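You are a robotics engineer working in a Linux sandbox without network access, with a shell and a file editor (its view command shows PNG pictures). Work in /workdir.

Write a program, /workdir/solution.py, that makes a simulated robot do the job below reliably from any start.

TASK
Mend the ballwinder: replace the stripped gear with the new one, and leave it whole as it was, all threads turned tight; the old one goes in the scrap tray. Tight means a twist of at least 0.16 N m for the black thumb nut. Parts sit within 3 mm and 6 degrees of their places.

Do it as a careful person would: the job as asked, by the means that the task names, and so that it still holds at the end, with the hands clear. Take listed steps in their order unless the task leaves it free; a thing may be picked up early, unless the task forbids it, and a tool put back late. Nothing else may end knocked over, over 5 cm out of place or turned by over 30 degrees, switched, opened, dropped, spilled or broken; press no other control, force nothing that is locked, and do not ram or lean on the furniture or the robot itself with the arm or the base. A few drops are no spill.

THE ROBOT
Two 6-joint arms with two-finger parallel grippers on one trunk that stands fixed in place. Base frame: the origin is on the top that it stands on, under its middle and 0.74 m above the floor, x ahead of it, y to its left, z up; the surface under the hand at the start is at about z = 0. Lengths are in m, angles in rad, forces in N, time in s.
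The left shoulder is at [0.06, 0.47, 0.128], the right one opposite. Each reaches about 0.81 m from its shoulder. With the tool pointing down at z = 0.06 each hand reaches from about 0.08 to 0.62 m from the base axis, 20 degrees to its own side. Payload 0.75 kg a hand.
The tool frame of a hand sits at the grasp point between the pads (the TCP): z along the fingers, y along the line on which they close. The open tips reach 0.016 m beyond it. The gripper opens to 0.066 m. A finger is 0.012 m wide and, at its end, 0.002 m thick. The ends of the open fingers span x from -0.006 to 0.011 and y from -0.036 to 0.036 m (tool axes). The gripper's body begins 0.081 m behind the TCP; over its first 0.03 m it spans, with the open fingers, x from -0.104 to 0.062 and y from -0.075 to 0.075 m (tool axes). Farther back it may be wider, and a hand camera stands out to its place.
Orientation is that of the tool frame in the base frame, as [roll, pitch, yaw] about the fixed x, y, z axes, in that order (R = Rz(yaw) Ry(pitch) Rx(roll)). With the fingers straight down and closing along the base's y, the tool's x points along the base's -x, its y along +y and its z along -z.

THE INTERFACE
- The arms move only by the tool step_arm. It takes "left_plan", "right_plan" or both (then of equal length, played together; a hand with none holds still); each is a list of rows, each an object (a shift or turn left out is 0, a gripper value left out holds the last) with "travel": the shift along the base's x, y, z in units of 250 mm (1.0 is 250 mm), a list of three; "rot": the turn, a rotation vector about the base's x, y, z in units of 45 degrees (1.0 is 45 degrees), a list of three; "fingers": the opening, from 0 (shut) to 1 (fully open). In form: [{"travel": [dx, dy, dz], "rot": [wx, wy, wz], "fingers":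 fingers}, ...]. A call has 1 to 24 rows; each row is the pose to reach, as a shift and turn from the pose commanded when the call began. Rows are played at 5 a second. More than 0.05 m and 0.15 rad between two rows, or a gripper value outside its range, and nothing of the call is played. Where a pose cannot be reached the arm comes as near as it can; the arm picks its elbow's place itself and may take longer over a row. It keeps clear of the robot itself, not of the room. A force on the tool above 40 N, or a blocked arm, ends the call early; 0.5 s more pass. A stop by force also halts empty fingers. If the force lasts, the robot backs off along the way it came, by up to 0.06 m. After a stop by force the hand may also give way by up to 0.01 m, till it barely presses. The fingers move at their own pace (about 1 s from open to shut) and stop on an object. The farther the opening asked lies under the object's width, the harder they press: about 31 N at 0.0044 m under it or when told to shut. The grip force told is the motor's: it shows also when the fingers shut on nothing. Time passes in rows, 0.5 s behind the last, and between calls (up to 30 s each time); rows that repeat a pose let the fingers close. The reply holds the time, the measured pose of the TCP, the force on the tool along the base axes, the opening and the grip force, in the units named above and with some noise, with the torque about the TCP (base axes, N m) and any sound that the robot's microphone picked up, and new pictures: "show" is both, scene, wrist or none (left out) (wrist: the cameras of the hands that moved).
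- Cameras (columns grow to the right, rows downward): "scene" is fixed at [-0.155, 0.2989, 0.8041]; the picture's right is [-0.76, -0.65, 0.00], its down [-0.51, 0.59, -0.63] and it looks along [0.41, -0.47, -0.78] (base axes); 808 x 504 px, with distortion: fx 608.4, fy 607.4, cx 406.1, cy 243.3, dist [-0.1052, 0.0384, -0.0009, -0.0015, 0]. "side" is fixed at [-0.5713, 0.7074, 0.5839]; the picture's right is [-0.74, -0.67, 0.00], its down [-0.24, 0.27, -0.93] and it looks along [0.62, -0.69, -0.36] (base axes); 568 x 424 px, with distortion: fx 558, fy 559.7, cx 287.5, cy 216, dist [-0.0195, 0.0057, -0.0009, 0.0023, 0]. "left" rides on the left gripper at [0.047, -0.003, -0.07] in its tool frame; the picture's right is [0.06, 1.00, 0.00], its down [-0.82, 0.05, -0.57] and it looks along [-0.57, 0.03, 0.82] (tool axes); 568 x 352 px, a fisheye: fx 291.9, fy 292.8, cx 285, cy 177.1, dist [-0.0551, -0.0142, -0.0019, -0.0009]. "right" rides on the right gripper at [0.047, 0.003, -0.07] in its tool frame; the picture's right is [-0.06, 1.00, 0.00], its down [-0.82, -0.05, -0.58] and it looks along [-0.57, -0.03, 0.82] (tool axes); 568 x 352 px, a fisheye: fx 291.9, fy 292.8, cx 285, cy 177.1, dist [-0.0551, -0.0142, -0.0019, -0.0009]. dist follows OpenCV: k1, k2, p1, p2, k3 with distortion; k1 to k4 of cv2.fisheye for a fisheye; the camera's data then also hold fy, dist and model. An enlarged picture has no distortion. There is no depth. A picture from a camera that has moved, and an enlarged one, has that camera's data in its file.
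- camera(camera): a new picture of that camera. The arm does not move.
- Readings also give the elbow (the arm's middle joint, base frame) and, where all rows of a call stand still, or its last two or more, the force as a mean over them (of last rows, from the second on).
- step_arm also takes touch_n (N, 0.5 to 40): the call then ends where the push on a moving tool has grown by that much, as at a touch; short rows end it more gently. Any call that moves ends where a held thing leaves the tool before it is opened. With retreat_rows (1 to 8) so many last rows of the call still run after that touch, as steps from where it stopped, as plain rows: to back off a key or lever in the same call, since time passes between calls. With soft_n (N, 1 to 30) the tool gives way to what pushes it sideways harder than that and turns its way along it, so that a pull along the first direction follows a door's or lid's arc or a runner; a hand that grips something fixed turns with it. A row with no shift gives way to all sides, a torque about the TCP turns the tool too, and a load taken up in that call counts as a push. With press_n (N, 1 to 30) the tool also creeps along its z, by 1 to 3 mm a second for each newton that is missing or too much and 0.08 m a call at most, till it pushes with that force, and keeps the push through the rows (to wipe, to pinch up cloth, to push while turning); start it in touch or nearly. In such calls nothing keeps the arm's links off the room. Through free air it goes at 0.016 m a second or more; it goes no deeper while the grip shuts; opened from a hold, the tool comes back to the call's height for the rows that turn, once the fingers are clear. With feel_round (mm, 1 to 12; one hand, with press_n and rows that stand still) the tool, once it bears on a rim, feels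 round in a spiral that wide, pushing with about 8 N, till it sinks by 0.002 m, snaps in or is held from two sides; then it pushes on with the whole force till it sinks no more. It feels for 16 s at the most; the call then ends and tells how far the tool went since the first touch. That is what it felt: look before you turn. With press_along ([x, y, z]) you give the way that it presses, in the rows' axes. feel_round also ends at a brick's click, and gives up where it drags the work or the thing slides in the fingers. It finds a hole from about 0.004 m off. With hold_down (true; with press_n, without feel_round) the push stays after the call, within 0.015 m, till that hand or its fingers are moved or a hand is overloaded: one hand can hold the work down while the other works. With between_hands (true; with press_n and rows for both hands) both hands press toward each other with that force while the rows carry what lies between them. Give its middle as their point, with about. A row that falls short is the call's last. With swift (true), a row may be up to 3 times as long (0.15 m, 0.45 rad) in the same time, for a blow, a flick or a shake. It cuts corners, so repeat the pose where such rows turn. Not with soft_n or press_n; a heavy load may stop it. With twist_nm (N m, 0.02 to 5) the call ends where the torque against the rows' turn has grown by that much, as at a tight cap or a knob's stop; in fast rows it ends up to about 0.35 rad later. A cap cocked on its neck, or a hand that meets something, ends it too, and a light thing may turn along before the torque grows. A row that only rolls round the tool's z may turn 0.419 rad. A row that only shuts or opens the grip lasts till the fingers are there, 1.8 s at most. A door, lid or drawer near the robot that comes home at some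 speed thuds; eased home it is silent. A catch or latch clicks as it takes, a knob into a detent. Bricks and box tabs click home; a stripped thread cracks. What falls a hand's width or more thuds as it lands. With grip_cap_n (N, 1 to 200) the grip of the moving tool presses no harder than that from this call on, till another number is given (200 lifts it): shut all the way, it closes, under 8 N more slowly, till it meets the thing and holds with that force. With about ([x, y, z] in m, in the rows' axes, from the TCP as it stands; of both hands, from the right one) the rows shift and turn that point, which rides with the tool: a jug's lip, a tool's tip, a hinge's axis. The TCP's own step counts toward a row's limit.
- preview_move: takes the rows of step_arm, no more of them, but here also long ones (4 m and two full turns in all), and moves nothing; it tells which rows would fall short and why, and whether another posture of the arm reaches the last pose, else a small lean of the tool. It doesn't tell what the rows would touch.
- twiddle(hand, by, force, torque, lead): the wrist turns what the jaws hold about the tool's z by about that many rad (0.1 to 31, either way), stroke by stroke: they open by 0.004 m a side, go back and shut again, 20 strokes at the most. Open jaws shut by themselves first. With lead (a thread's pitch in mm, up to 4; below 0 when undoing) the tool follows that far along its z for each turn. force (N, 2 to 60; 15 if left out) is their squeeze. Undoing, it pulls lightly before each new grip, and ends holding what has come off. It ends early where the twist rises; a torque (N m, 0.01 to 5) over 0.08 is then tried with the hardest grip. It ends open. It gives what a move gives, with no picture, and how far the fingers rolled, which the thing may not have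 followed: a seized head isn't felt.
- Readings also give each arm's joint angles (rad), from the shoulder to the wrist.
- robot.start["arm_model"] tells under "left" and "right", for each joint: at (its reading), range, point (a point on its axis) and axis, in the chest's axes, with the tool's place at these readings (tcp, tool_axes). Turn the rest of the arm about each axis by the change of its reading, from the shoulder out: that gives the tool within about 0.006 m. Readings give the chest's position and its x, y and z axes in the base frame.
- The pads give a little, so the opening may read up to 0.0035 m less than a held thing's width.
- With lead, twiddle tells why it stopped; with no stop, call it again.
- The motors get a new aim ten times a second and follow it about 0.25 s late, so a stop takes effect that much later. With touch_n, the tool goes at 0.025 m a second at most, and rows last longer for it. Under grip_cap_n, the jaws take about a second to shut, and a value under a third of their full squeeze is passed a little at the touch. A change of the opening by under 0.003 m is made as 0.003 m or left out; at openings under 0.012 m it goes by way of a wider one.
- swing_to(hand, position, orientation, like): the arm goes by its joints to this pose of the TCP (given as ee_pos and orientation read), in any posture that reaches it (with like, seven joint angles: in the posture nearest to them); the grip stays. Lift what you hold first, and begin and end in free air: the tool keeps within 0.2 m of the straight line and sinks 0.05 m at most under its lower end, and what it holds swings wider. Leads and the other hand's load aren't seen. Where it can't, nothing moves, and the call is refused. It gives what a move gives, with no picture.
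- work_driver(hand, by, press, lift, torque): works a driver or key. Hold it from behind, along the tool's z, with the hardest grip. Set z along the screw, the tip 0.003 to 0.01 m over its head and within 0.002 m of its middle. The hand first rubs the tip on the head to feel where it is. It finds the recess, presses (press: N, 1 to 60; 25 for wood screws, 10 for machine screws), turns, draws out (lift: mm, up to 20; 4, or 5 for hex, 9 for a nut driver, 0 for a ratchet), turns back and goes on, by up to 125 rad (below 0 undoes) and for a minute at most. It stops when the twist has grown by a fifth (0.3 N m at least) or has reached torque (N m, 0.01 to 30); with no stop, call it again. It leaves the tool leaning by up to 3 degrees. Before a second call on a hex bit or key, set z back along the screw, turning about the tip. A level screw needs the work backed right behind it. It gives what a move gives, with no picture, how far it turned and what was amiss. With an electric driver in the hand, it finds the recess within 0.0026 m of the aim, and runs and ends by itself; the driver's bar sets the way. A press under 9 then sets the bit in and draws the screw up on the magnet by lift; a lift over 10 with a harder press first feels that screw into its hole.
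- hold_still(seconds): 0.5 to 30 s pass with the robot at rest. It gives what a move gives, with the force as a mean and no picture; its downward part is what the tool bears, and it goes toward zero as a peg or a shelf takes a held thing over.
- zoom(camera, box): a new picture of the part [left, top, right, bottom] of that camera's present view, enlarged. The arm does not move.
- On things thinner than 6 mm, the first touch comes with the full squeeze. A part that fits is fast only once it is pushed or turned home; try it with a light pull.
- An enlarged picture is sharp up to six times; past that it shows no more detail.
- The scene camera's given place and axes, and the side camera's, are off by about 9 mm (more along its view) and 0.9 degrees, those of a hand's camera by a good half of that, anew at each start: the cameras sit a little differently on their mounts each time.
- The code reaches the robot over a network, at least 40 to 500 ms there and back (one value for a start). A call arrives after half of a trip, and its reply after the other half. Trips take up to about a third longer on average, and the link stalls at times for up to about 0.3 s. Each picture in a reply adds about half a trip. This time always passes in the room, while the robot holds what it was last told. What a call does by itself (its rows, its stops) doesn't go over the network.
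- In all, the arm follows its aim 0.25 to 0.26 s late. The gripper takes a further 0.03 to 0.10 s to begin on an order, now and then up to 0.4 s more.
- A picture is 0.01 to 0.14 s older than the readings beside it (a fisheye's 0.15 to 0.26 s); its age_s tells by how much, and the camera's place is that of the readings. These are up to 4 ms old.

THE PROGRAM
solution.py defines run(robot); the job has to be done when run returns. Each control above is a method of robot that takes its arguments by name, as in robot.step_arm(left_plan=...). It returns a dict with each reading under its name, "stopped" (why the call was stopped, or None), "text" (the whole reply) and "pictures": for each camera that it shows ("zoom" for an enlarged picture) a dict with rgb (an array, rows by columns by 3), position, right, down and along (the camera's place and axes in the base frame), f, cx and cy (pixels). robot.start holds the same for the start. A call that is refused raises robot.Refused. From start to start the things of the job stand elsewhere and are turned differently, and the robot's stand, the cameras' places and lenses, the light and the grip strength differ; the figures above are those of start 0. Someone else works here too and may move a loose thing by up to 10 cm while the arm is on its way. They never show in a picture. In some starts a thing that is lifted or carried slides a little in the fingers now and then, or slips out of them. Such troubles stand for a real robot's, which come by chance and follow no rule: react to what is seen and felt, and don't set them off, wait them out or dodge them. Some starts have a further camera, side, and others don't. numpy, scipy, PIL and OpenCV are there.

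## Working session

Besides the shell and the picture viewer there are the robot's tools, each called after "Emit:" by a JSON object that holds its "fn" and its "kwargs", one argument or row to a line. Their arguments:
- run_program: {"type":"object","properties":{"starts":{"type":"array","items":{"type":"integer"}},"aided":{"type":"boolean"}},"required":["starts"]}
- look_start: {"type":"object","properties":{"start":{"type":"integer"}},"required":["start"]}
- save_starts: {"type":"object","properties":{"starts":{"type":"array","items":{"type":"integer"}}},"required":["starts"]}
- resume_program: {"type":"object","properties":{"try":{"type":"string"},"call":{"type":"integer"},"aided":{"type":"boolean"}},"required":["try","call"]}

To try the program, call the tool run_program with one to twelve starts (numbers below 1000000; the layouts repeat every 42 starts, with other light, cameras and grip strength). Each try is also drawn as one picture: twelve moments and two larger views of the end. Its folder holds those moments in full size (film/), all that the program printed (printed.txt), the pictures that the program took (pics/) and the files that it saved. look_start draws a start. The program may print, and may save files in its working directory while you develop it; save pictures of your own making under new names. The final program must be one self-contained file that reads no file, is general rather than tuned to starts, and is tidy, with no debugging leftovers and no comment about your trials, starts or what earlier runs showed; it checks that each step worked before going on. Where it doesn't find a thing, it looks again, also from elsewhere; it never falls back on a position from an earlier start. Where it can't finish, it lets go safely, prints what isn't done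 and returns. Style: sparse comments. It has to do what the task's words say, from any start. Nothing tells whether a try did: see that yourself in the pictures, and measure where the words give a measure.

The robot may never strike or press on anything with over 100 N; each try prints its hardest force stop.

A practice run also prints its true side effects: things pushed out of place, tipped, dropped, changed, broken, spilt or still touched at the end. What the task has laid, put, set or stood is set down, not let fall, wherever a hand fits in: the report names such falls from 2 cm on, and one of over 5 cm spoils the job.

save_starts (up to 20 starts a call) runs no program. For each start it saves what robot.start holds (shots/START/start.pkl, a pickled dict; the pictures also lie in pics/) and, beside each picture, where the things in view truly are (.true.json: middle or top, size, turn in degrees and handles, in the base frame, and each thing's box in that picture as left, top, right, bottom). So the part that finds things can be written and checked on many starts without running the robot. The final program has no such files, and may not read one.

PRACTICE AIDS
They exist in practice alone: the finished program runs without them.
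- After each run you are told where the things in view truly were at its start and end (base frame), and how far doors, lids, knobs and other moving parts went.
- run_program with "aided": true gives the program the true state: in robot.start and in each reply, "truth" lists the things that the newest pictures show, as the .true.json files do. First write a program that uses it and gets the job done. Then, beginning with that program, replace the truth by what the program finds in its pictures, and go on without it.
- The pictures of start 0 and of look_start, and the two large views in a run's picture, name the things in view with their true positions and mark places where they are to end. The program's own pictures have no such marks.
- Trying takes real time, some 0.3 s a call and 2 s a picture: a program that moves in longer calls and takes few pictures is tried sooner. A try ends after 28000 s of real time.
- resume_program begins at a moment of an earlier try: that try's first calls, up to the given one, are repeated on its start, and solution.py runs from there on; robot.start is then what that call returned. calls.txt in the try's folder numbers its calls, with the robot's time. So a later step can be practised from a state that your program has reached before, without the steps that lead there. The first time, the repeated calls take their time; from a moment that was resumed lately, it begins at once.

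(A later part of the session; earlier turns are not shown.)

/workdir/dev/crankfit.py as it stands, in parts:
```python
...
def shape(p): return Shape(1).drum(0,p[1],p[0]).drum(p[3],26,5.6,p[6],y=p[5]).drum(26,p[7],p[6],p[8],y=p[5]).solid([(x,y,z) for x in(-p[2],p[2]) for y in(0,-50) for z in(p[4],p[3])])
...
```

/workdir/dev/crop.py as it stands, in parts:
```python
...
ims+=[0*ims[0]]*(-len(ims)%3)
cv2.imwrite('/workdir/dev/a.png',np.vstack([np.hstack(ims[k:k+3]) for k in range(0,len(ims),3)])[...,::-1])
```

Emit:
{"fn": "run_program", "kwargs": {
  "starts": [210,211,213,215,217,218,219,221,231,232,244,245]
}}

```text
start 210: the program ran to its end; ended at 1378 s after 1232 calls; force stops 0; side effects: none; picture: runs/056_start210/film.png
truly, at the start (base frame, m): large drive gear middle [0.14, 0.097, 0.035], turned -90.0 degrees; spindle pinion middle [0.14, 0.009, 0.035], turned -90.0 degrees; new gear middle [0.114, -0.157, 0.01], turned -24.0 degrees; bridge plate middle [0.14, 0.05, 0.042], turned -90.0 degrees; black thumb nut middle [0.14, 0.15, 0.052], turned -90.0 degrees; black thumb nut middle [0.14, -0.05, 0.052], turned -90.0 degrees; ballwinder crank middle [0.119, 0.097, 0.073], turned -90.0 degrees; winding cone middle [0.14, 0.009, 0.094], turned -90.0 degrees; stripped gear middle [0.14, 0.041, 0.028], turned -90.0 degrees; scrap tray top [0.249, -0.297, 0.004], turned -79.0 degrees; leaflet middle [0.445, 0.062, 0.133], turned -74.0 degrees; scrap tray middle [0.249, -0.297, 0.013], turned -79.0 degrees; ballwinder base middle [0.14, 0.05, 0.029], turned -90.0 degrees
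truly, at the end (base frame, m): large drive gear middle [0.139, 0.096, 0.035], turned -89.0 degrees; spindle pinion middle [0.139, 0.008, 0.035], turned -103.0 degrees; new gear middle [0.139, 0.04, 0.028], turned -24.0 degrees; bridge plate middle [0.14, 0.048, 0.042], turned -90.0 degrees; black thumb nut middle [0.139, 0.149, 0.052], turned 171.0 degrees; black thumb nut middle [0.139, -0.051, 0.052], turned 139.0 degrees; ballwinder crank middle [0.119, 0.096, 0.073], turned -90.0 degrees; winding cone middle [0.139, 0.008, 0.094], turned 33.0 degrees; stripped gear middle [0.253, -0.296, 0.014], turned 175.0 degrees; scrap tray top [0.249, -0.297, 0.004], turned -79.0 degrees; scrap tray middle [0.249, -0.297, 0.013], turned -79.0 degrees; ballwinder base middle [0.139, 0.049, 0.029], turned -90.0 degrees; leaflet middle [0.445, 0.062, 0.133], turned -74.0 degrees
The ballwinder is mended and the stripped gear is in the scrap tray.

start 211: the program ran to its end; ended at 1753 s after 1237 calls; force stops 0; side effects: none; picture: runs/056_start211/film.png
truly, at the start (base frame, m): large drive gear middle [0.14, 0.097, 0.035], turned -90.0 degrees; spindle pinion middle [0.14, 0.009, 0.035], turned -90.0 degrees; new gear middle [0.078, -0.241, 0.01], turned -66.0 degrees; bridge plate middle [0.14, 0.05, 0.042], turned -90.0 degrees; black thumb nut middle [0.14, 0.15, 0.052], turned -90.0 degrees; black thumb nut middle [0.14, -0.05, 0.052], turned -90.0 degrees; ballwinder crank middle [0.119, 0.097, 0.073], turned -90.0 degrees; winding cone middle [0.14, 0.009, 0.094], turned -90.0 degrees; stripped gear middle [0.14, 0.041, 0.028], turned -90.0 degrees; scrap tray top [0.221, -0.237, 0.004], turned -95.0 degrees; leaflet middle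 [0.446, -0.018, 0.133], turned -74.0 degrees; scrap tray middle [0.221, -0.237, 0.013], turned -95.0 degrees; ballwinder base middle [0.14, 0.05, 0.029], turned -90.0 degrees
truly, at the end (base frame, m): large drive gear middle [0.138, 0.097, 0.035], turned -89.0 degrees; spindle pinion middle [0.138, 0.009, 0.035], turned -93.0 degrees; new gear middle [0.138, 0.041, 0.028], turned -77.0 degrees; bridge plate middle [0.138, 0.049, 0.042], turned -90.0 degrees; black thumb nut middle [0.137, 0.15, 0.052], turned 66.0 degrees; black thumb nut middle [0.138, -0.05, 0.052], turned 165.0 degrees; ballwinder crank middle [0.117, 0.097, 0.073], turned -90.0 degrees; winding cone middle [0.138, 0.009, 0.094], turned 19.0 degrees; stripped gear middle [0.223, -0.234, 0.014], turned -141.0 degrees; scrap tray top [0.221, -0.237, 0.004], turned -95.0 degrees; scrap tray middle [0.221, -0.237, 0.013], turned -95.0 degrees; ballwinder base middle [0.138, 0.05, 0.029], turned -90.0 degrees
The ballwinder is mended and the stripped gear is in the scrap tray.

start 213: the program ran to its end; ended at 1220 s after 1160 calls; force stops 0; side effects: none; picture: runs/056_start213/film.png
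truly, at the start (base frame, m): large drive gear middle [0.14, 0.097, 0.035], turned -90.0 degrees; spindle pinion middle [0.14, 0.009, 0.035], turned -90.0 degrees; new gear middle [0.034, -0.158, 0.01], turned -20.0 degrees; bridge plate middle [0.14, 0.05, 0.042], turned -90.0 degrees; black thumb nut middle [0.14, 0.15, 0.052], turned -90.0 degrees; black thumb nut middle [0.14, -0.05, 0.052], turned -90.0 degrees; ballwinder crank middle [0.119, 0.097, 0.073], turned -90.0 degrees; winding cone middle [0.14, 0.009, 0.094], turned -90.0 degrees; stripped gear middle [0.14, 0.041, 0.028], turned -90.0 degrees; scrap tray top [0.172, -0.243, 0.004], turned -173.0 degrees; leaflet middle [0.394, 0.01, 0.133], turned -103.0 degrees; scrap tray middle [0.172, -0.243, 0.013], turned -173.0 degrees; ballwinder base middle [0.14, 0.05, 0.029], turned -90.0 degrees
truly, at the end (base frame, m): large drive gear middle [0.139, 0.095, 0.035], turned -91.0 degrees; spindle pinion middle [0.138, 0.007, 0.035], turned -106.0 degrees; new gear middle [0.139, 0.039, 0.028], turned -12.0 degrees; bridge plate middle [0.139, 0.047, 0.042], turned -90.0 degrees; black thumb nut middle [0.139, 0.148, 0.052], turned 131.0 degrees; black thumb nut middle [0.138, -0.052, 0.052], turned 97.0 degrees; ballwinder crank middle [0.119, 0.095, 0.073], turned -90.0 degrees; winding cone middle [0.138, 0.007, 0.094], turned 34.0 degrees; stripped gear middle [0.171, -0.241, 0.014], turned -114.0 degrees; scrap tray top [0.172, -0.243, 0.004], turned -173.0 degrees; scrap tray middle [0.172, -0.243, 0.013], turned -173.0 degrees; ballwinder base middle [0.139, 0.048, 0.029], turned -90.0 degrees; leaflet middle [0.394, 0.01, 0.133], turned -103.0 degrees
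The ballwinder is mended and the stripped gear is in the scrap tray.

start 215: the program ran to its end; ended at 1831 s after 1283 calls; force stops 0; side effects: none; picture: runs/056_start215/film.png
truly, at the start (base frame, m): large drive gear middle [0.14, 0.097, 0.035], turned -90.0 degrees; spindle pinion middle [0.14, 0.009, 0.035], turned -90.0 degrees; new gear middle [0.104, -0.134, 0.01], turned -67.0 degrees; bridge plate middle [0.14, 0.05, 0.042], turned -90.0 degrees; black thumb nut middle [0.14, 0.15, 0.052], turned -90.0 degrees; black thumb nut middle [0.14, -0.05, 0.052], turned -90.0 degrees; ballwinder crank middle [0.119, 0.097, 0.073], turned -90.0 degrees; winding cone middle [0.14, 0.009, 0.094], turned -90.0 degrees; stripped gear middle [0.14, 0.041, 0.028], turned -90.0 degrees; scrap tray top [0.233, -0.199, 0.004], turned -79.0 degrees; leaflet middle [0.346, 0.116, 0.133], turned -86.0 degrees; scrap tray middle [0.233, -0.199, 0.013], turned -79.0 degrees; ballwinder base middle [0.14, 0.05, 0.029], turned -90.0 degrees
truly, at the end (base frame, m): large drive gear middle [0.139, 0.092, 0.035], turned -89.0 degrees; spindle pinion middle [0.137, 0.004, 0.035], turned -80.0 degrees; new gear middle [0.138, 0.037, 0.028], turned -61.0 degrees; bridge plate middle [0.138, 0.045, 0.042], turned -91.0 degrees; black thumb nut middle [0.14, 0.146, 0.052], turned 1.0 degrees; black thumb nut middle [0.136, -0.054, 0.052], turned -84.0 degrees; ballwinder crank middle [0.118, 0.093, 0.073], turned -91.0 degrees; winding cone middle [0.137, 0.004, 0.094], turned 35.0 degrees; stripped gear middle [0.234, -0.2, 0.014], turned -159.0 degrees; scrap tray top [0.233, -0.199, 0.004], turned -79.0 degrees; scrap tray middle [0.233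, -0.199, 0.013], turned -79.0 degrees; leaflet middle [0.35, 0.114, 0.133], turned -86.0 degrees; ballwinder base middle [0.138, 0.046, 0.029], turned -91.0 degrees
The ballwinder is mended and the stripped gear is in the scrap tray.

start 217: the program ran to its end; ended at 1604 s after 1235 calls; force stops 0; side effects: none; picture: runs/056_start217/film.png
truly, at the start (base frame, m): large drive gear middle [0.14, 0.097, 0.035], turned -90.0 degrees; spindle pinion middle [0.14, 0.009, 0.035], turned -90.0 degrees; new gear middle [0.096, -0.119, 0.01], turned 103.0 degrees; bridge plate middle [0.14, 0.05, 0.042], turned -90.0 degrees; black thumb nut middle [0.14, 0.15, 0.052], turned -90.0 degrees; black thumb nut middle [0.14, -0.05, 0.052], turned -90.0 degrees; ballwinder crank middle [0.119, 0.097, 0.073], turned -90.0 degrees; winding cone middle [0.14, 0.009, 0.094], turned -90.0 degrees; stripped gear middle [0.14, 0.041, 0.028], turned -90.0 degrees; scrap tray top [0.154, -0.247, 0.004], turned 138.0 degrees; leaflet middle [0.328, 0.072, 0.133], turned -97.0 degrees; ballwinder base middle [0.14, 0.05, 0.029], turned -90.0 degrees; scrap tray middle [0.154, -0.247, 0.013], turned 138.0 degrees
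truly, at the end (base frame, m): large drive gear middle [0.14, 0.094, 0.035], turned -90.0 degrees; spindle pinion middle [0.138, 0.006, 0.035], turned -91.0 degrees; new gear middle [0.138, 0.038, 0.028], turned 113.0 degrees; bridge plate middle [0.139, 0.046, 0.042], turned -91.0 degrees; black thumb nut middle [0.14, 0.147, 0.052], turned 98.0 degrees; black thumb nut middle [0.137, -0.053, 0.052], turned -110.0 degrees; ballwinder crank middle [0.119, 0.094, 0.073], turned -91.0 degrees; winding cone middle [0.138, 0.006, 0.094], turned 32.0 degrees; stripped gear middle [0.155, -0.247, 0.014], turned -114.0 degrees; scrap tray top [0.154, -0.247, 0.004], turned 138.0 degrees; scrap tray middle [0.154, -0.247, 0.013], turned 138.0 degrees; leaflet middle [0.328, 0.072, 0.133], turned -97.0 degrees; ballwinder base middle [0.139, 0.047, 0.029], turned -91.0 degrees
Setback: the new gear isn't where it was.
Setback: the cone isn't where it was.
The ballwinder is mended and the stripped gear is in the scrap tray.

start 218: the program ran to its end; ended at 1218 s after 1256 calls; force stops 0; side effects: none; picture: runs/056_start218/film.png
truly, at the start (base frame, m): large drive gear middle [0.11, -0.097, 0.035], turned 90.0 degrees; spindle pinion middle [0.11, -0.009, 0.035], turned 90.0 degrees; new gear middle [0.019, 0.115, 0.01], turned -133.0 degrees; bridge plate middle [0.11, -0.05, 0.042], turned 90.0 degrees; black thumb nut middle [0.11, -0.15, 0.052], turned 90.0 degrees; black thumb nut middle [0.11, 0.05, 0.052], turned 90.0 degrees; ballwinder crank middle [0.131, -0.097, 0.073], turned 90.0 degrees; winding cone middle [0.11, -0.009, 0.094], turned 90.0 degrees; stripped gear middle [0.11, -0.041, 0.028], turned 90.0 degrees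; scrap tray top [0.204, 0.273, 0.004], turned -29.0 degrees; scrap tray middle [0.204, 0.273, 0.013], turned -29.0 degrees; ballwinder base middle [0.11, -0.05, 0.029], turned 90.0 degrees
truly, at the end (base frame, m): large drive gear middle [0.11, -0.097, 0.035], turned 90.0 degrees; spindle pinion middle [0.11, -0.009, 0.035], turned 74.0 degrees; new gear middle [0.11, -0.042, 0.028], turned -151.0 degrees; bridge plate middle [0.11, -0.05, 0.042], turned 90.0 degrees; black thumb nut middle [0.109, -0.15, 0.052], turned -145.0 degrees; black thumb nut middle [0.11, 0.05, 0.052], turned -42.0 degrees; ballwinder crank middle [0.13, -0.097, 0.073], turned 90.0 degrees; winding cone middle [0.11, -0.009, 0.094], turned -31.0 degrees; stripped gear middle [0.204, 0.273, 0.014], turned 100.0 degrees; scrap tray top [0.204, 0.273, 0.004], turned -29.0 degrees; scrap tray middle [0.204, 0.273, 0.013], turned -29.0 degrees; ballwinder base middle [0.11, -0.05, 0.029], turned 90.0 degrees
The ballwinder is mended and the stripped gear is in the scrap tray.

start 219: the program ran to its end; ended at 1824 s after 1281 calls; force stops 0; side effects: none; picture: runs/056_start219/film.png
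truly, at the start (base frame, m): large drive gear middle [0.16, -0.097, 0.035], turned 90.0 degrees; spindle pinion middle [0.16, -0.009, 0.035], turned 90.0 degrees; new gear middle [0.201, 0.239, 0.01], turned 15.0 degrees; bridge plate middle [0.16, -0.05, 0.042], turned 90.0 degrees; black thumb nut middle [0.16, -0.15, 0.052], turned 90.0 degrees; black thumb nut middle [0.16, 0.05, 0.052], turned 90.0 degrees; ballwinder crank middle [0.181, -0.097, 0.073], turned 90.0 degrees; winding cone middle [0.16, -0.009, 0.094], turned 90.0 degrees; stripped gear middle [0.16, -0.041, 0.028], turned 90.0 degrees; scrap tray top [0.02, 0.28, 0.004], turned 96.0 degrees; ballwinder base middle [0.16, -0.05, 0.029], turned 90.0 degrees; scrap tray middle [0.02, 0.28, 0.013], turned 96.0 degrees
truly, at the end (base frame, m): large drive gear middle [0.156, -0.092, 0.035], turned 90.0 degrees; spindle pinion middle [0.155, -0.004, 0.035], turned 106.0 degrees; new gear middle [0.155, -0.037, 0.028], turned -2.0 degrees; bridge plate middle [0.155, -0.045, 0.042], turned 91.0 degrees; black thumb nut middle [0.157, -0.146, 0.052], turned -10.0 degrees; black thumb nut middle [0.154, 0.054, 0.052], turned -88.0 degrees; ballwinder crank middle [0.177, -0.092, 0.073], turned 91.0 degrees; winding cone middle [0.155, -0.004, 0.094], turned -32.0 degrees; stripped gear middle [0.019, 0.279, 0.014], turned 39.0 degrees; scrap tray top [0.02, 0.28, 0.004], turned 96.0 degrees; scrap tray middle [0.02, 0.28, 0.013], turned 96.0 degrees; ballwinder base middle [0.155, -0.046, 0.029], turned 91.0 degrees
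Setback: the fingers have left the nut by the crank.
The ballwinder is mended and the stripped gear is in the scrap tray.

start 221: the program ran to its end; ended at 2014 s after 1939 calls; force stops 0; side effects: none; picture: runs/056_start221/film.png
truly, at the start (base frame, m): large drive gear middle [0.14, 0.097, 0.035], turned -90.0 degrees; spindle pinion middle [0.14, 0.009, 0.035], turned -90.0 degrees; new gear middle [0.088, -0.194, 0.01], turned 153.0 degrees; bridge plate middle [0.14, 0.05, 0.042], turned -90.0 degrees; black thumb nut middle [0.14, 0.15, 0.052], turned -90.0 degrees; black thumb nut middle [0.14, -0.05, 0.052], turned -90.0 degrees; ballwinder crank middle [0.119, 0.097, 0.073], turned -90.0 degrees; winding cone middle [0.14, 0.009, 0.094], turned -90.0 degrees; stripped gear middle [0.14, 0.041, 0.028], turned -90.0 degrees; scrap tray top [0.254, -0.231, 0.004], turned -170.0 degrees; leaflet middle [0.441, 0.085, 0.133], turned -91.0 degrees; scrap tray middle [0.254, -0.231, 0.013], turned -170.0 degrees; ballwinder base middle [0.14, 0.05, 0.029], turned -90.0 degrees
truly, at the end (base frame, m): large drive gear middle [0.14, 0.095, 0.035], turned -92.0 degrees; spindle pinion middle [0.139, 0.007, 0.035], turned -99.0 degrees; new gear middle [0.14, 0.04, 0.028], turned 153.0 degrees; bridge plate middle [0.14, 0.048, 0.042], turned -90.0 degrees; black thumb nut middle [0.14, 0.149, 0.052], turned 149.0 degrees; black thumb nut middle [0.139, -0.051, 0.052], turned -158.0 degrees; ballwinder crank middle [0.119, 0.096, 0.073], turned -91.0 degrees; winding cone middle [0.139, 0.007, 0.094], turned 32.0 degrees; stripped gear middle [0.254, -0.231, 0.014], turned -113.0 degrees; scrap tray top [0.254, -0.231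, 0.004], turned -170.0 degrees; scrap tray middle [0.254, -0.231, 0.013], turned -170.0 degrees; leaflet middle [0.441, 0.085, 0.133], turned -91.0 degrees; ballwinder base middle [0.139, 0.049, 0.029], turned -90.0 degrees
Setback: the crank isn't seen on its seat.
Setback: the crank is nowhere to be seen.
Setback: the crank is nowhere to be seen.
Setback: the crank is nowhere to be seen.
Setback: the crank is nowhere to be seen.
Setback: the crank is nowhere to be seen.
Setback: the crank is nowhere to be seen.
The ballwinder is mended and the stripped gear is in the scrap tray.

start 231: the program ran to its end; ended at 3665 s after 2734 calls; force stops 0; side effects: none; picture: runs/056_start231/film.png
truly, at the start (base frame, m): large drive gear middle [0.11, -0.147, 0.035], turned 90.0 degrees; spindle pinion middle [0.11, -0.059, 0.035], turned 90.0 degrees; new gear middle [0.239, 0.097, 0.01], turned -23.0 degrees; bridge plate middle [0.11, -0.1, 0.042], turned 90.0 degrees; black thumb nut middle [0.11, -0.2, 0.052], turned 90.0 degrees; black thumb nut middle [0.11, 0.0, 0.052], turned 90.0 degrees; ballwinder crank middle [0.131, -0.147, 0.073], turned 90.0 degrees; winding cone middle [0.11, -0.059, 0.094], turned 90.0 degrees; stripped gear middle [0.11, -0.091, 0.028], turned 90.0 degrees; scrap tray top [0.06, 0.256, 0.004], turned 53.0 degrees; ballwinder base middle [0.11, -0.1, 0.029], turned 90.0 degrees; scrap tray middle [0.06, 0.256, 0.013], turned 53.0 degrees
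truly, at the end (base frame, m): large drive gear middle [0.109, -0.148, 0.035], turned 91.0 degrees; spindle pinion middle [0.109, -0.06, 0.035], turned 75.0 degrees; new gear middle [0.109, -0.092, 0.028], turned -38.0 degrees; bridge plate middle [0.109, -0.1, 0.042], turned 90.0 degrees; black thumb nut middle [0.109, -0.201, 0.052], turned 125.0 degrees; black thumb nut middle [0.109, -0.001, 0.052], turned -22.0 degrees; ballwinder crank middle [0.13, -0.148, 0.073], turned 90.0 degrees; winding cone middle [0.109, -0.06, 0.094], turned -47.0 degrees; stripped gear middle [0.062, 0.251, 0.014], turned 110.0 degrees; scrap tray top [0.06, 0.256, 0.004], turned 53.0 degrees; scrap tray middle [0.06, 0.256, 0.013], turned 53.0 degrees; ballwinder base middle [0.109, -0.101, 0.029], turned 90.0 degrees
Setback: the nut by the cone came off its stud.
Setback: the nut by the cone slipped out of the fingers.
Setback: there was no room round the nut by the cone.
Setback: there was no room round the nut by the cone.
Setback: the nut by the cone has fallen over.
Setback: the nut by the cone has fallen over.
Setback: the nut by the cone has fallen over.
Setback: the nut by the cone has fallen over.
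Setback: the nut by the cone has fallen over.
Setback: the nut by the cone has fallen over.
Setback: the nut by the cone has fallen over.
The ballwinder is mended and the stripped gear is in the scrap tray.

start 232: the program ran to its end; ended at 1491 s after 1393 calls; force stops 0; side effects: none; picture: runs/056_start232/film.png
truly, at the start (base frame, m): large drive gear middle [0.11, -0.147, 0.035], turned 90.0 degrees; spindle pinion middle [0.11, -0.059, 0.035], turned 90.0 degrees; new gear middle [0.162, 0.06, 0.01], turned 35.0 degrees; bridge plate middle [0.11, -0.1, 0.042], turned 90.0 degrees; black thumb nut middle [0.11, -0.2, 0.052], turned 90.0 degrees; black thumb nut middle [0.11, 0.0, 0.052], turned 90.0 degrees; ballwinder crank middle [0.131, -0.147, 0.073], turned 90.0 degrees; winding cone middle [0.11, -0.059, 0.094], turned 90.0 degrees; stripped gear middle [0.11, -0.091, 0.028], turned 90.0 degrees; scrap tray top [0.209, 0.235, 0.004], turned 73.0 degrees; ballwinder base middle [0.11, -0.1, 0.029], turned 90.0 degrees; scrap tray middle [0.209, 0.235, 0.013], turned 73.0 degrees
truly, at the end (base frame, m): large drive gear middle [0.104, -0.154, 0.035], turned 95.0 degrees; spindle pinion middle [0.098, -0.067, 0.035], turned 103.0 degrees; new gear middle [0.1, -0.098, 0.028], turned 50.0 degrees; bridge plate middle [0.101, -0.107, 0.042], turned 95.0 degrees; black thumb nut middle [0.109, -0.207, 0.052], turned -139.0 degrees; black thumb nut middle [0.093, -0.008, 0.052], turned 155.0 degrees; ballwinder crank middle [0.125, -0.153, 0.073], turned 94.0 degrees; winding cone middle [0.098, -0.067, 0.094], turned -42.0 degrees; stripped gear middle [0.211, 0.238, 0.014], turned 126.0 degrees; scrap tray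 top [0.209, 0.235, 0.004], turned 73.0 degrees; scrap tray middle [0.209, 0.235, 0.013], turned 73.0 degrees; ballwinder base middle [0.101, -0.108, 0.029], turned 94.0 degrees
Setback: the nut by the cone came off its stud.
The ballwinder is mended and the stripped gear is in the scrap tray.

start 244: the program ran to its end; ended at 2073 s after 1783 calls; force stops 0; side effects: none; picture: runs/056_start244/film.png
truly, at the start (base frame, m): large drive gear middle [0.11, -0.147, 0.035], turned 90.0 degrees; spindle pinion middle [0.11, -0.059, 0.035], turned 90.0 degrees; new gear middle [0.239, -0.025, 0.01], turned 119.0 degrees; bridge plate middle [0.11, -0.1, 0.042], turned 90.0 degrees; black thumb nut middle [0.11, -0.2, 0.052], turned 90.0 degrees; black thumb nut middle [0.11, 0.0, 0.052], turned 90.0 degrees; ballwinder crank middle [0.131, -0.147, 0.073], turned 90.0 degrees; winding cone middle [0.11, -0.059, 0.094], turned 90.0 degrees; stripped gear middle [0.11, -0.091, 0.028], turned 90.0 degrees; scrap tray top [0.026, 0.152, 0.004], turned -23.0 degrees; ballwinder base middle [0.11, -0.1, 0.029], turned 90.0 degrees
truly, at the end (base frame, m): large drive gear middle [0.107, -0.147, 0.035], turned 92.0 degrees; spindle pinion middle [0.108, -0.059, 0.035], turned 75.0 degrees; new gear middle [0.108, -0.091, 0.028], turned 176.0 degrees; bridge plate middle [0.107, -0.099, 0.042], turned 90.0 degrees; black thumb nut middle [0.107, -0.2, 0.052], turned -138.0 degrees; black thumb nut middle [0.108, 0.0, 0.052], turned -91.0 degrees; ballwinder crank middle [0.128, -0.147, 0.073], turned 90.0 degrees; winding cone middle [0.108, -0.059, 0.094], turned -45.0 degrees; stripped gear middle [0.026, 0.152, 0.014], turned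 96.0 degrees; scrap tray top [0.026, 0.152, 0.004], turned -23.0 degrees; scrap tray middle [0.026, 0.152, 0.013], turned -23.0 degrees; ballwinder base middle [0.108, -0.1, 0.029], turned 90.0 degrees
Setback: the bridge slipped out of the fingers.
Setback: there was no room round the bridge.
Setback: the bridge won't go on.
Setback: the bridge won't go on.
The ballwinder is mended and the stripped gear is in the scrap tray.

start 245: the program ran to its end; ended at 1514 s after 1377 calls; force stops 0; side effects: none; picture: runs/056_start245/film.png
truly, at the start (base frame, m): large drive gear middle [0.11, -0.147, 0.035], turned 90.0 degrees; spindle pinion middle [0.11, -0.059, 0.035], turned 90.0 degrees; new gear middle [0.249, -0.006, 0.01], turned 31.0 degrees; bridge plate middle [0.11, -0.1, 0.042], turned 90.0 degrees; black thumb nut middle [0.11, -0.2, 0.052], turned 90.0 degrees; black thumb nut middle [0.11, 0.0, 0.052], turned 90.0 degrees; ballwinder crank middle [0.131, -0.147, 0.073], turned 90.0 degrees; winding cone middle [0.11, -0.059, 0.094], turned 90.0 degrees; stripped gear middle [0.11, -0.091, 0.028], turned 90.0 degrees; scrap tray top [0.047, 0.232, 0.004], turned -147.0 degrees; ballwinder base middle [0.11, -0.1, 0.029], turned 90.0 degrees; scrap tray middle [0.047, 0.232, 0.013], turned -147.0 degrees
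truly, at the end (base frame, m): large drive gear middle [0.108, -0.143, 0.035], turned 90.0 degrees; spindle pinion middle [0.108, -0.055, 0.035], turned 84.0 degrees; new gear middle [0.108, -0.087, 0.028], turned 45.0 degrees; bridge plate middle [0.108, -0.095, 0.042], turned 90.0 degrees; black thumb nut middle [0.109, -0.196, 0.052], turned -129.0 degrees; black thumb nut middle [0.108, 0.004, 0.052], turned -105.0 degrees; ballwinder crank middle [0.129, -0.143, 0.073], turned 90.0 degrees; winding cone middle [0.108, -0.055, 0.094], turned -45.0 degrees; stripped gear middle [0.047, 0.231, 0.014], turned 96.0 degrees; scrap tray top [0.047, 0.232, 0.004], turned -147.0 degrees; scrap tray middle [0.047, 0.232, 0.013], turned -147.0 degrees; ballwinder base middle [0.108, -0.096, 0.029], turned 90.0 degrees
Setback: the left arm was stopped on its way.
The ballwinder is mended and the stripped gear is in the scrap tray.
```

```bash
cd /workdir && cmp solution.py dev/built_056.py && echo same; ls runs/056_start221 runs/056_start221/film; ls runs/056_start221/pics | wc -l; ls runs/056_start221/pics | tail -5; cat dev/calls.py; grep -n "heard\|thud\|snap\|pop" runs/056_start221/calls.txt | cut -c1-200 | head -20; sed -n 1100,1103p runs/056_start221/calls.txt | cut -c1-400
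```

```text
same
runs/056_start221:
calls.txt
film
film.png
pics
printed.txt
solution.py

runs/056_start221/film:
00_0s.png
01_84s.png
02_170s.png
03_397s.png
04_638s.png
05_838s.png
06_1231s.png
07_1369s.png
08_1540s.png
09_1666s.png
10_1766s.png
11_2014s.png
1094
989_scene.png
995_right.json
995_right.png
996_zoom.json
996_zoom.png
import sys; sys.path.insert(0,'/workdir/src')
from f_job import *
S=pickle.load(open(f'/workdir/runs/{sys.argv[1]}/spring.pkl','rb'));a,b=map(int,sys.argv[2:4])
for p,s in zip(S,S[1:]):
    n,k,sp,h,q,sl,st,T,F,M,J,stop,o=s
    if a<=n<=b: print(n,k[:4],'cmd',f(st[1:3]*1e3),'mv',f(gap(p[7],T)[1:3]*1e3),'z %.1f'%(T[2,3]*1e3-16),'dq',f((q-p[4])[[1,2,4]]*1e3),'sl',f(sl[[1,2,4]]*1e3),'tq',f((-J.T@np.r_[F,M]/STIFFNESS)[[1,2,4]]*1e3))
1100 1136.3 s zoom
1101 1137.4 s step_arm
1102 1138.2 s step_arm
1103 1139.0 s step_arm
```

View /workdir/runs/056_start221/film.png

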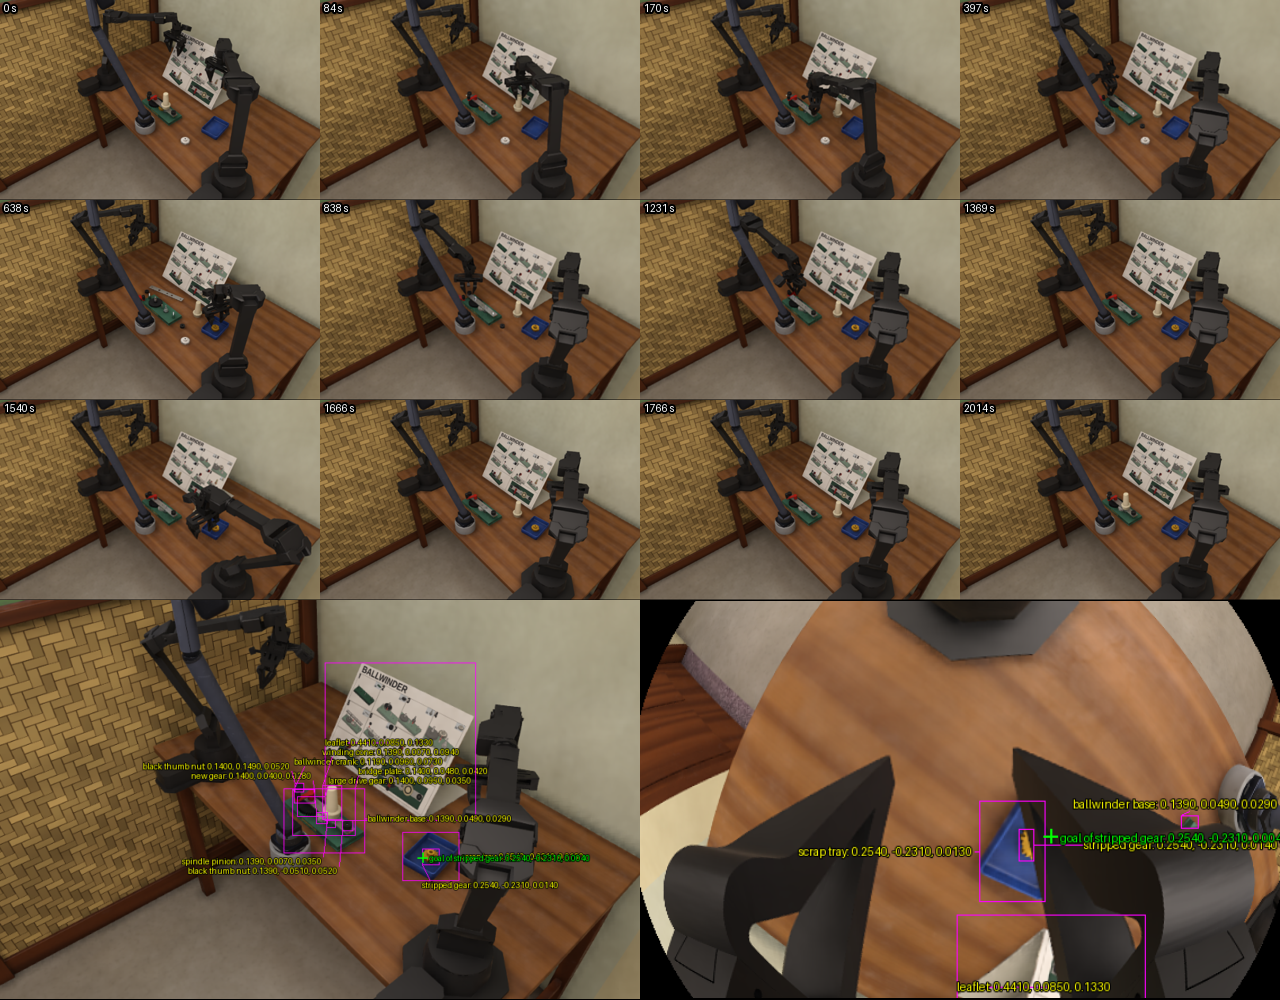

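```bash
cd /workdir && cat > dev/pics.py <<'EOF'
import sys,glob,cv2,numpy as np,re
run,kind,a,b=sys.argv[1:5];k=int(sys.argv[5]) if len(sys.argv)>5 else 1
fs=sorted((int(re.search(r'/(\d+)_',f[f.index('pics'):])[1]),f) for c in kind.split(',') for f in glob.glob(f'/workdir/runs/{run}/pics/*_{c}.png'))
fs=[(n,f) for n,f in fs if int(a)<=n<=int(b)][::k][:16];ims=[]
for n,f in fs:
    im=cv2.imread(f);im=cv2.resize(im,(380,int(380*im.shape[0]/im.shape[1])),interpolation=cv2.INTER_AREA);cv2.putText(im,str(n),(5,18),0,.6,(0,255,255),2);ims.append(im)
ims+=[0*ims[0]]*(-len(ims)%4)
cv2.imwrite('/workdir/dev/a.png',np.vstack([np.hstack(ims[k:k+4]) for k in range(0,len(ims),4)]))
EOF
python3 dev/pics.py 056_start221 zoom 1130 1260
```

```text
(no output)
```

View /workdir/dev/a.png

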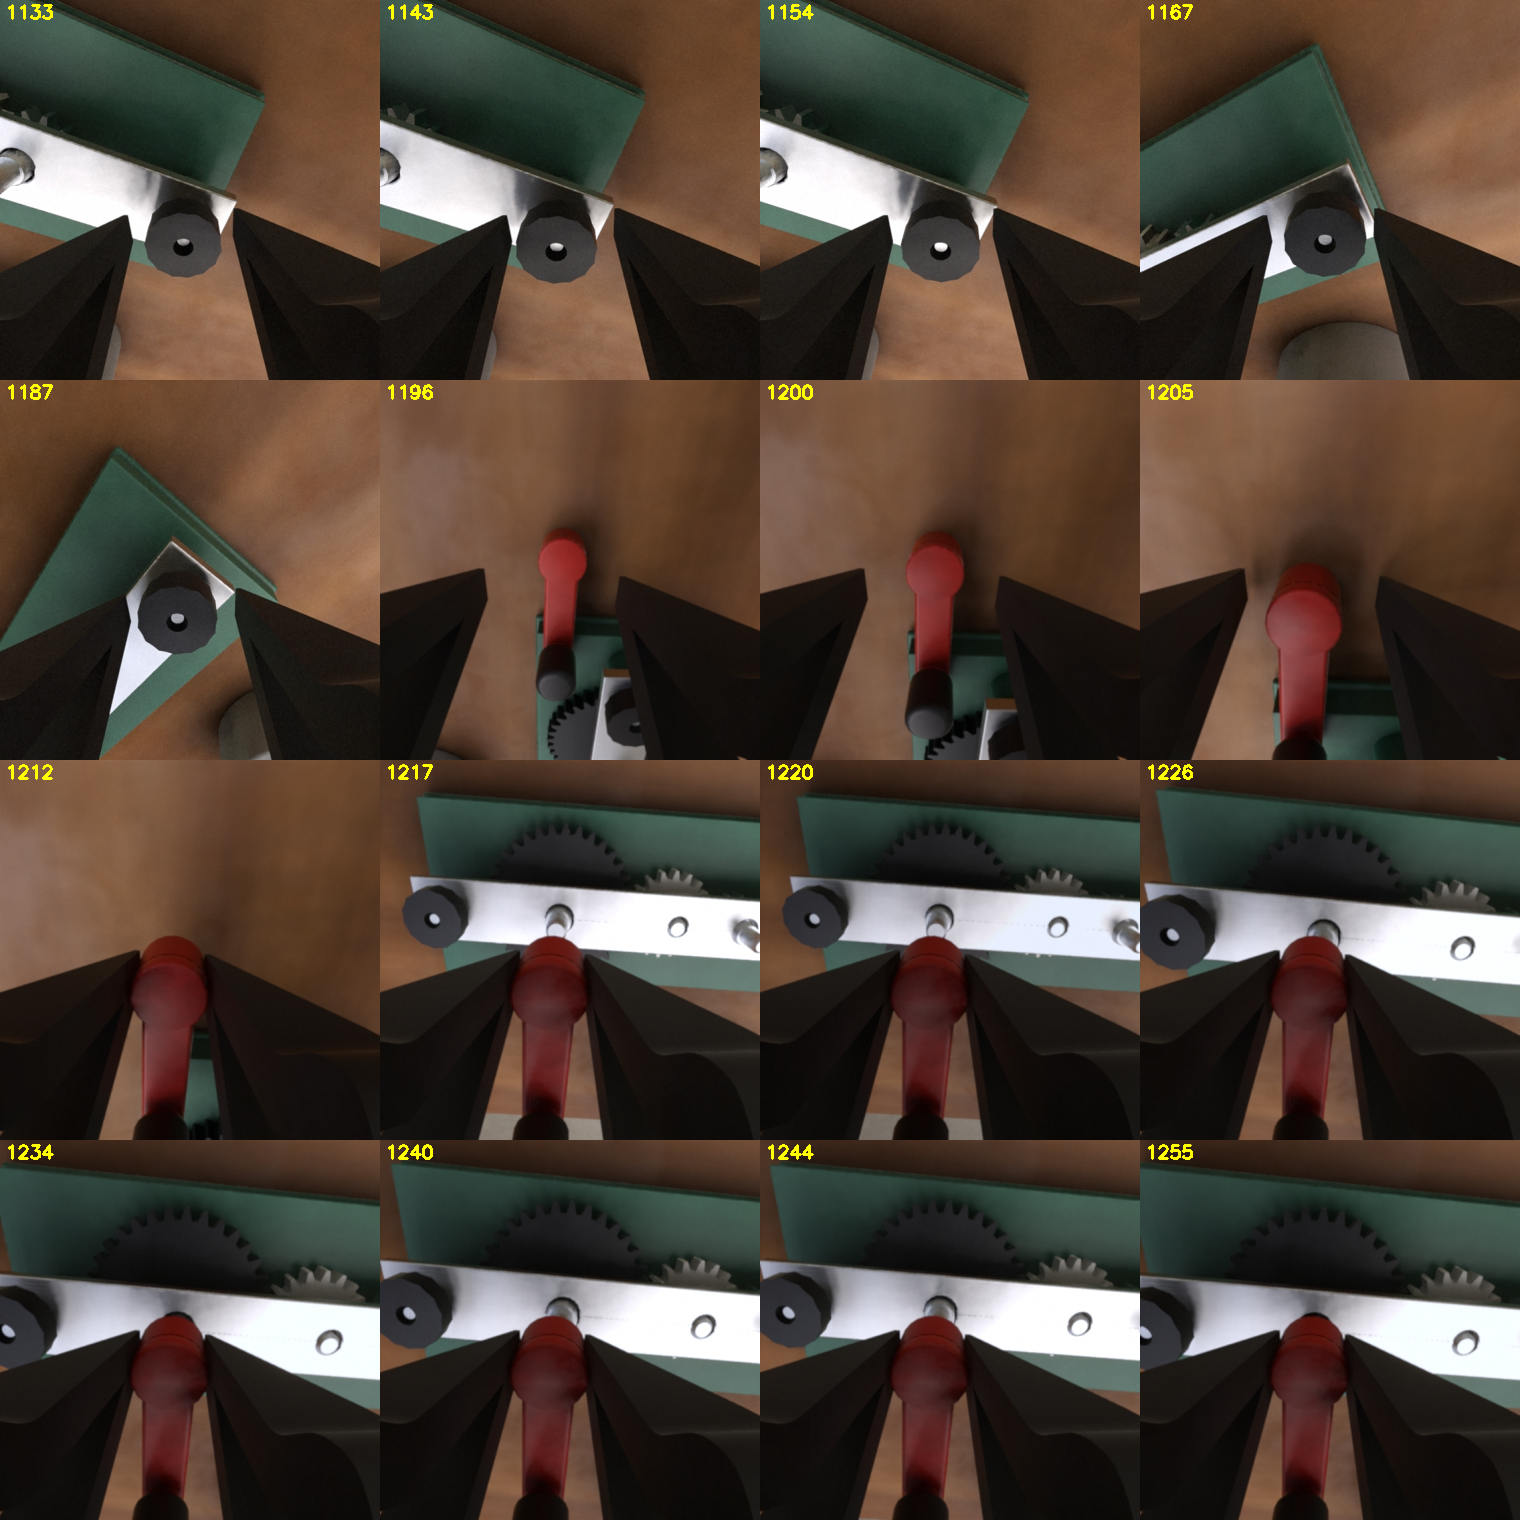

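```bash
cd /workdir && python3 dev/pics.py 056_start221 zoom 1262 1420
```

```text
(no output)
```

View /workdir/dev/a.png

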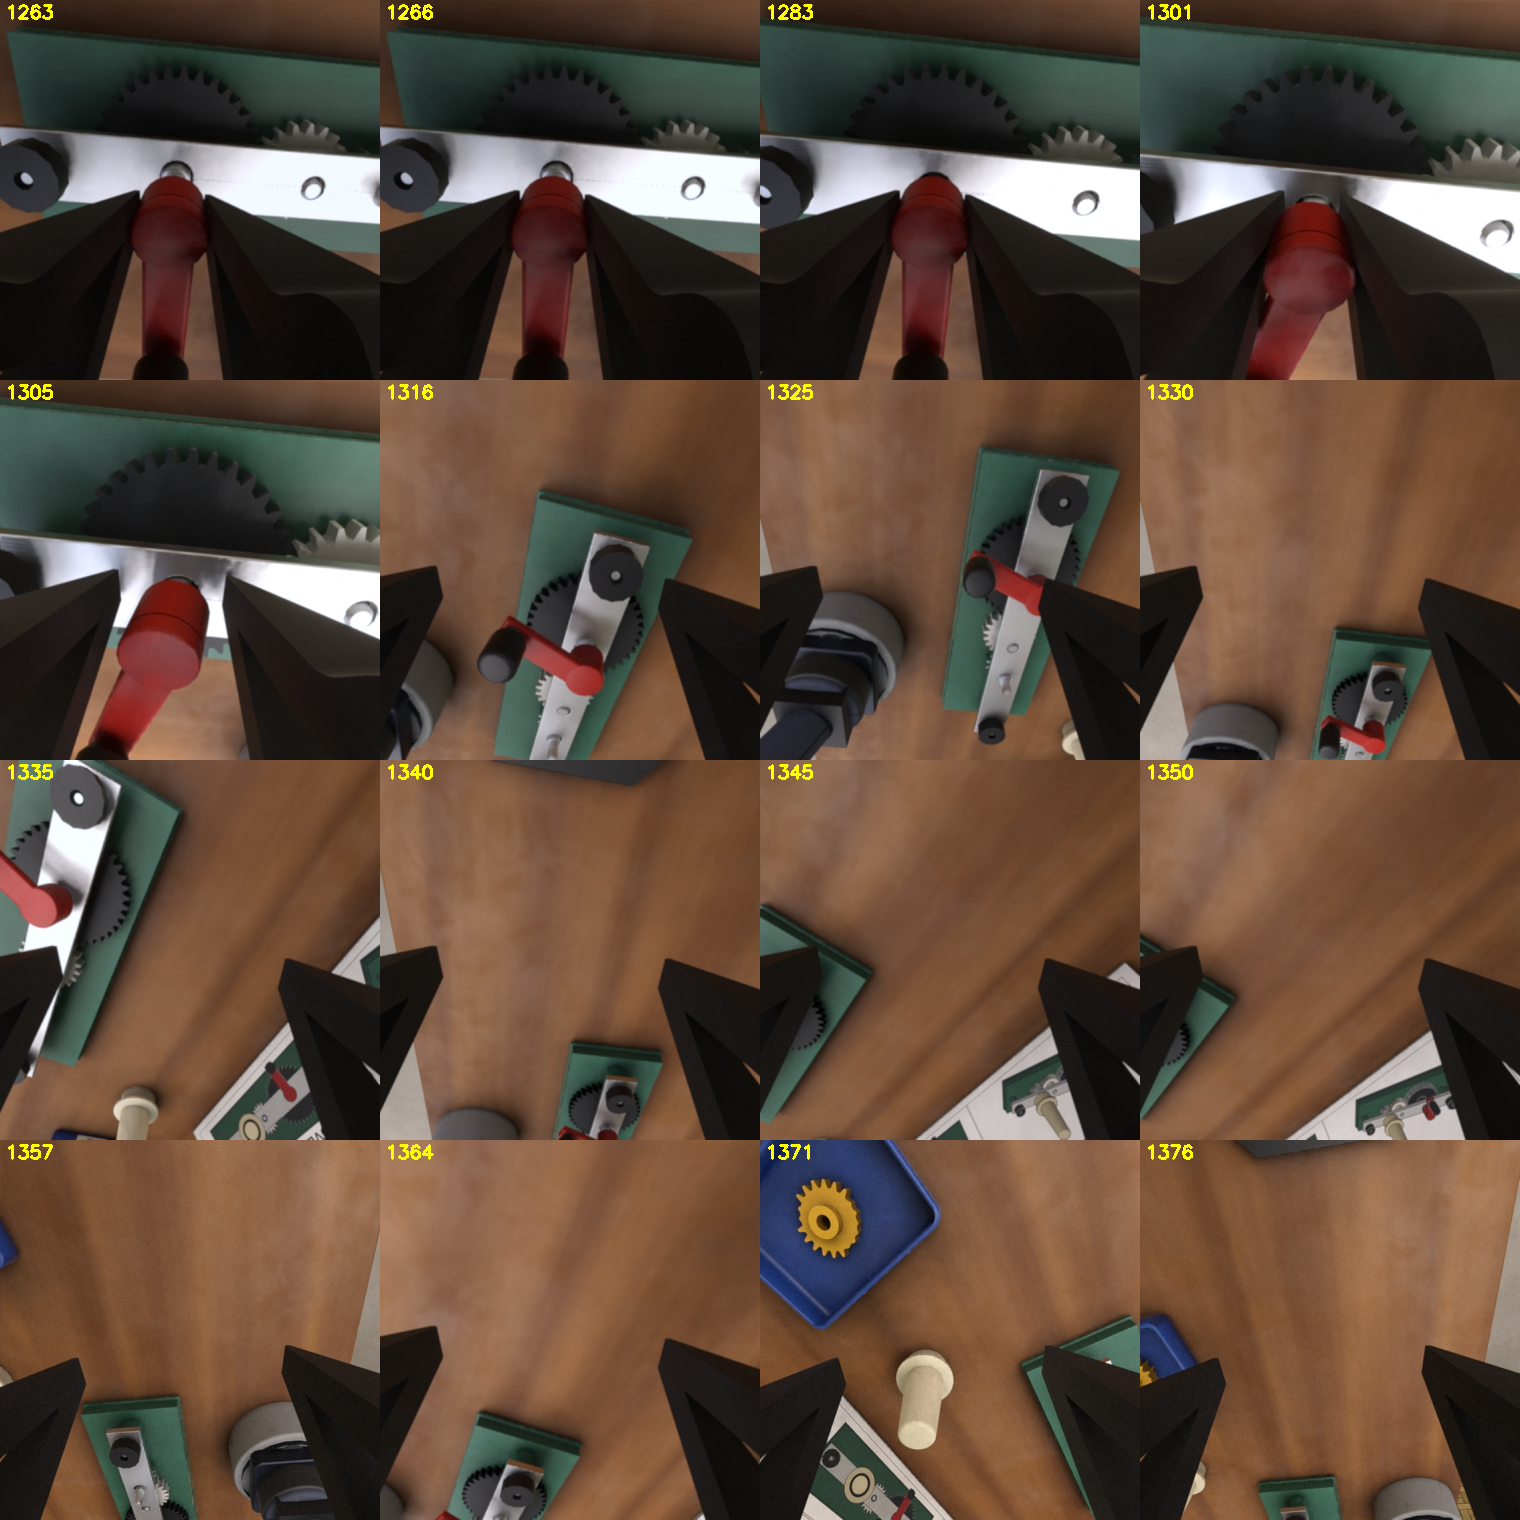

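```bash
cd /workdir && cat runs/056_start221/pics/1283_zoom.json; echo; cat runs/056_start221/pics/1282_left.json; echo; for r in runs/04[4-9]_* runs/05[0-5]_*; do [ -f $r/trace.txt ] && awk -v r=$r '/===== 11/{k=1} /===== 12/{k=0} k&&/LANDED/{printf "%s ",$5} k&&/SNAP False/{printf "FALSE(%s) ",r} END{printf "| "}' $r/trace.txt; done
```

```text
{"position": [0.1902, 0.1019, 0.1539], "right": [0.0848, -0.9956, -0.0408], "down": [-0.8167, -0.0929, 0.5696], "along": [-0.5709, -0.0151, -0.8209], "f": 459.6, "cx": 283.8, "cy": 385.9, "age_s": 0.229}
{"position": [0.1902, 0.1019, 0.1539], "right": [0.0848, -0.9956, -0.0408], "down": [-0.8167, -0.0929, 0.5696], "along": [-0.5709, -0.015, -0.8209], "f": 291.9, "cx": 285.0, "cy": 177.1, "fy": 292.8, "dist": [-0.0551, -0.0142, -0.0019, -0.0009], "model": "fisheye", "age_s": 0.236}
| | | | | | | | | | -0.2 | | | | | 0.7 | | 0.4 | | 0.3 | 0.1 | 1.2 | | 0.1 | 0.2 | | 0.2 | 0.2 | -0.9 | 0.8 | 0.3 | 1.0 | 1.4 | -0.0 | 0.1 | -0.3 | 0.3 | 0.1 | -0.3 | 12.8 0.1 | 0.1 | 0.5 | 0.1 | -0.6 | -0.1 | 0.5 | -0.2 | 12.8 0.0 | 0.7 | -0.2 | 0.2 | 0.2 | -0.0 | -0.2 | 2.2 | -0.7 | 13.6 0.8 | -1.3 | 0.1 | 0.0 | 0.7 | -0.2 | | -0.2 | -0.6 | 0.2 | | -0.3 | -0.1 | 0.2 | -0.6 | 0.5 | -0.0 | 10.5 FALSE(runs/055_start196) | 10.0 FALSE(runs/055_start198) 1.2 | 0.5 | 
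```

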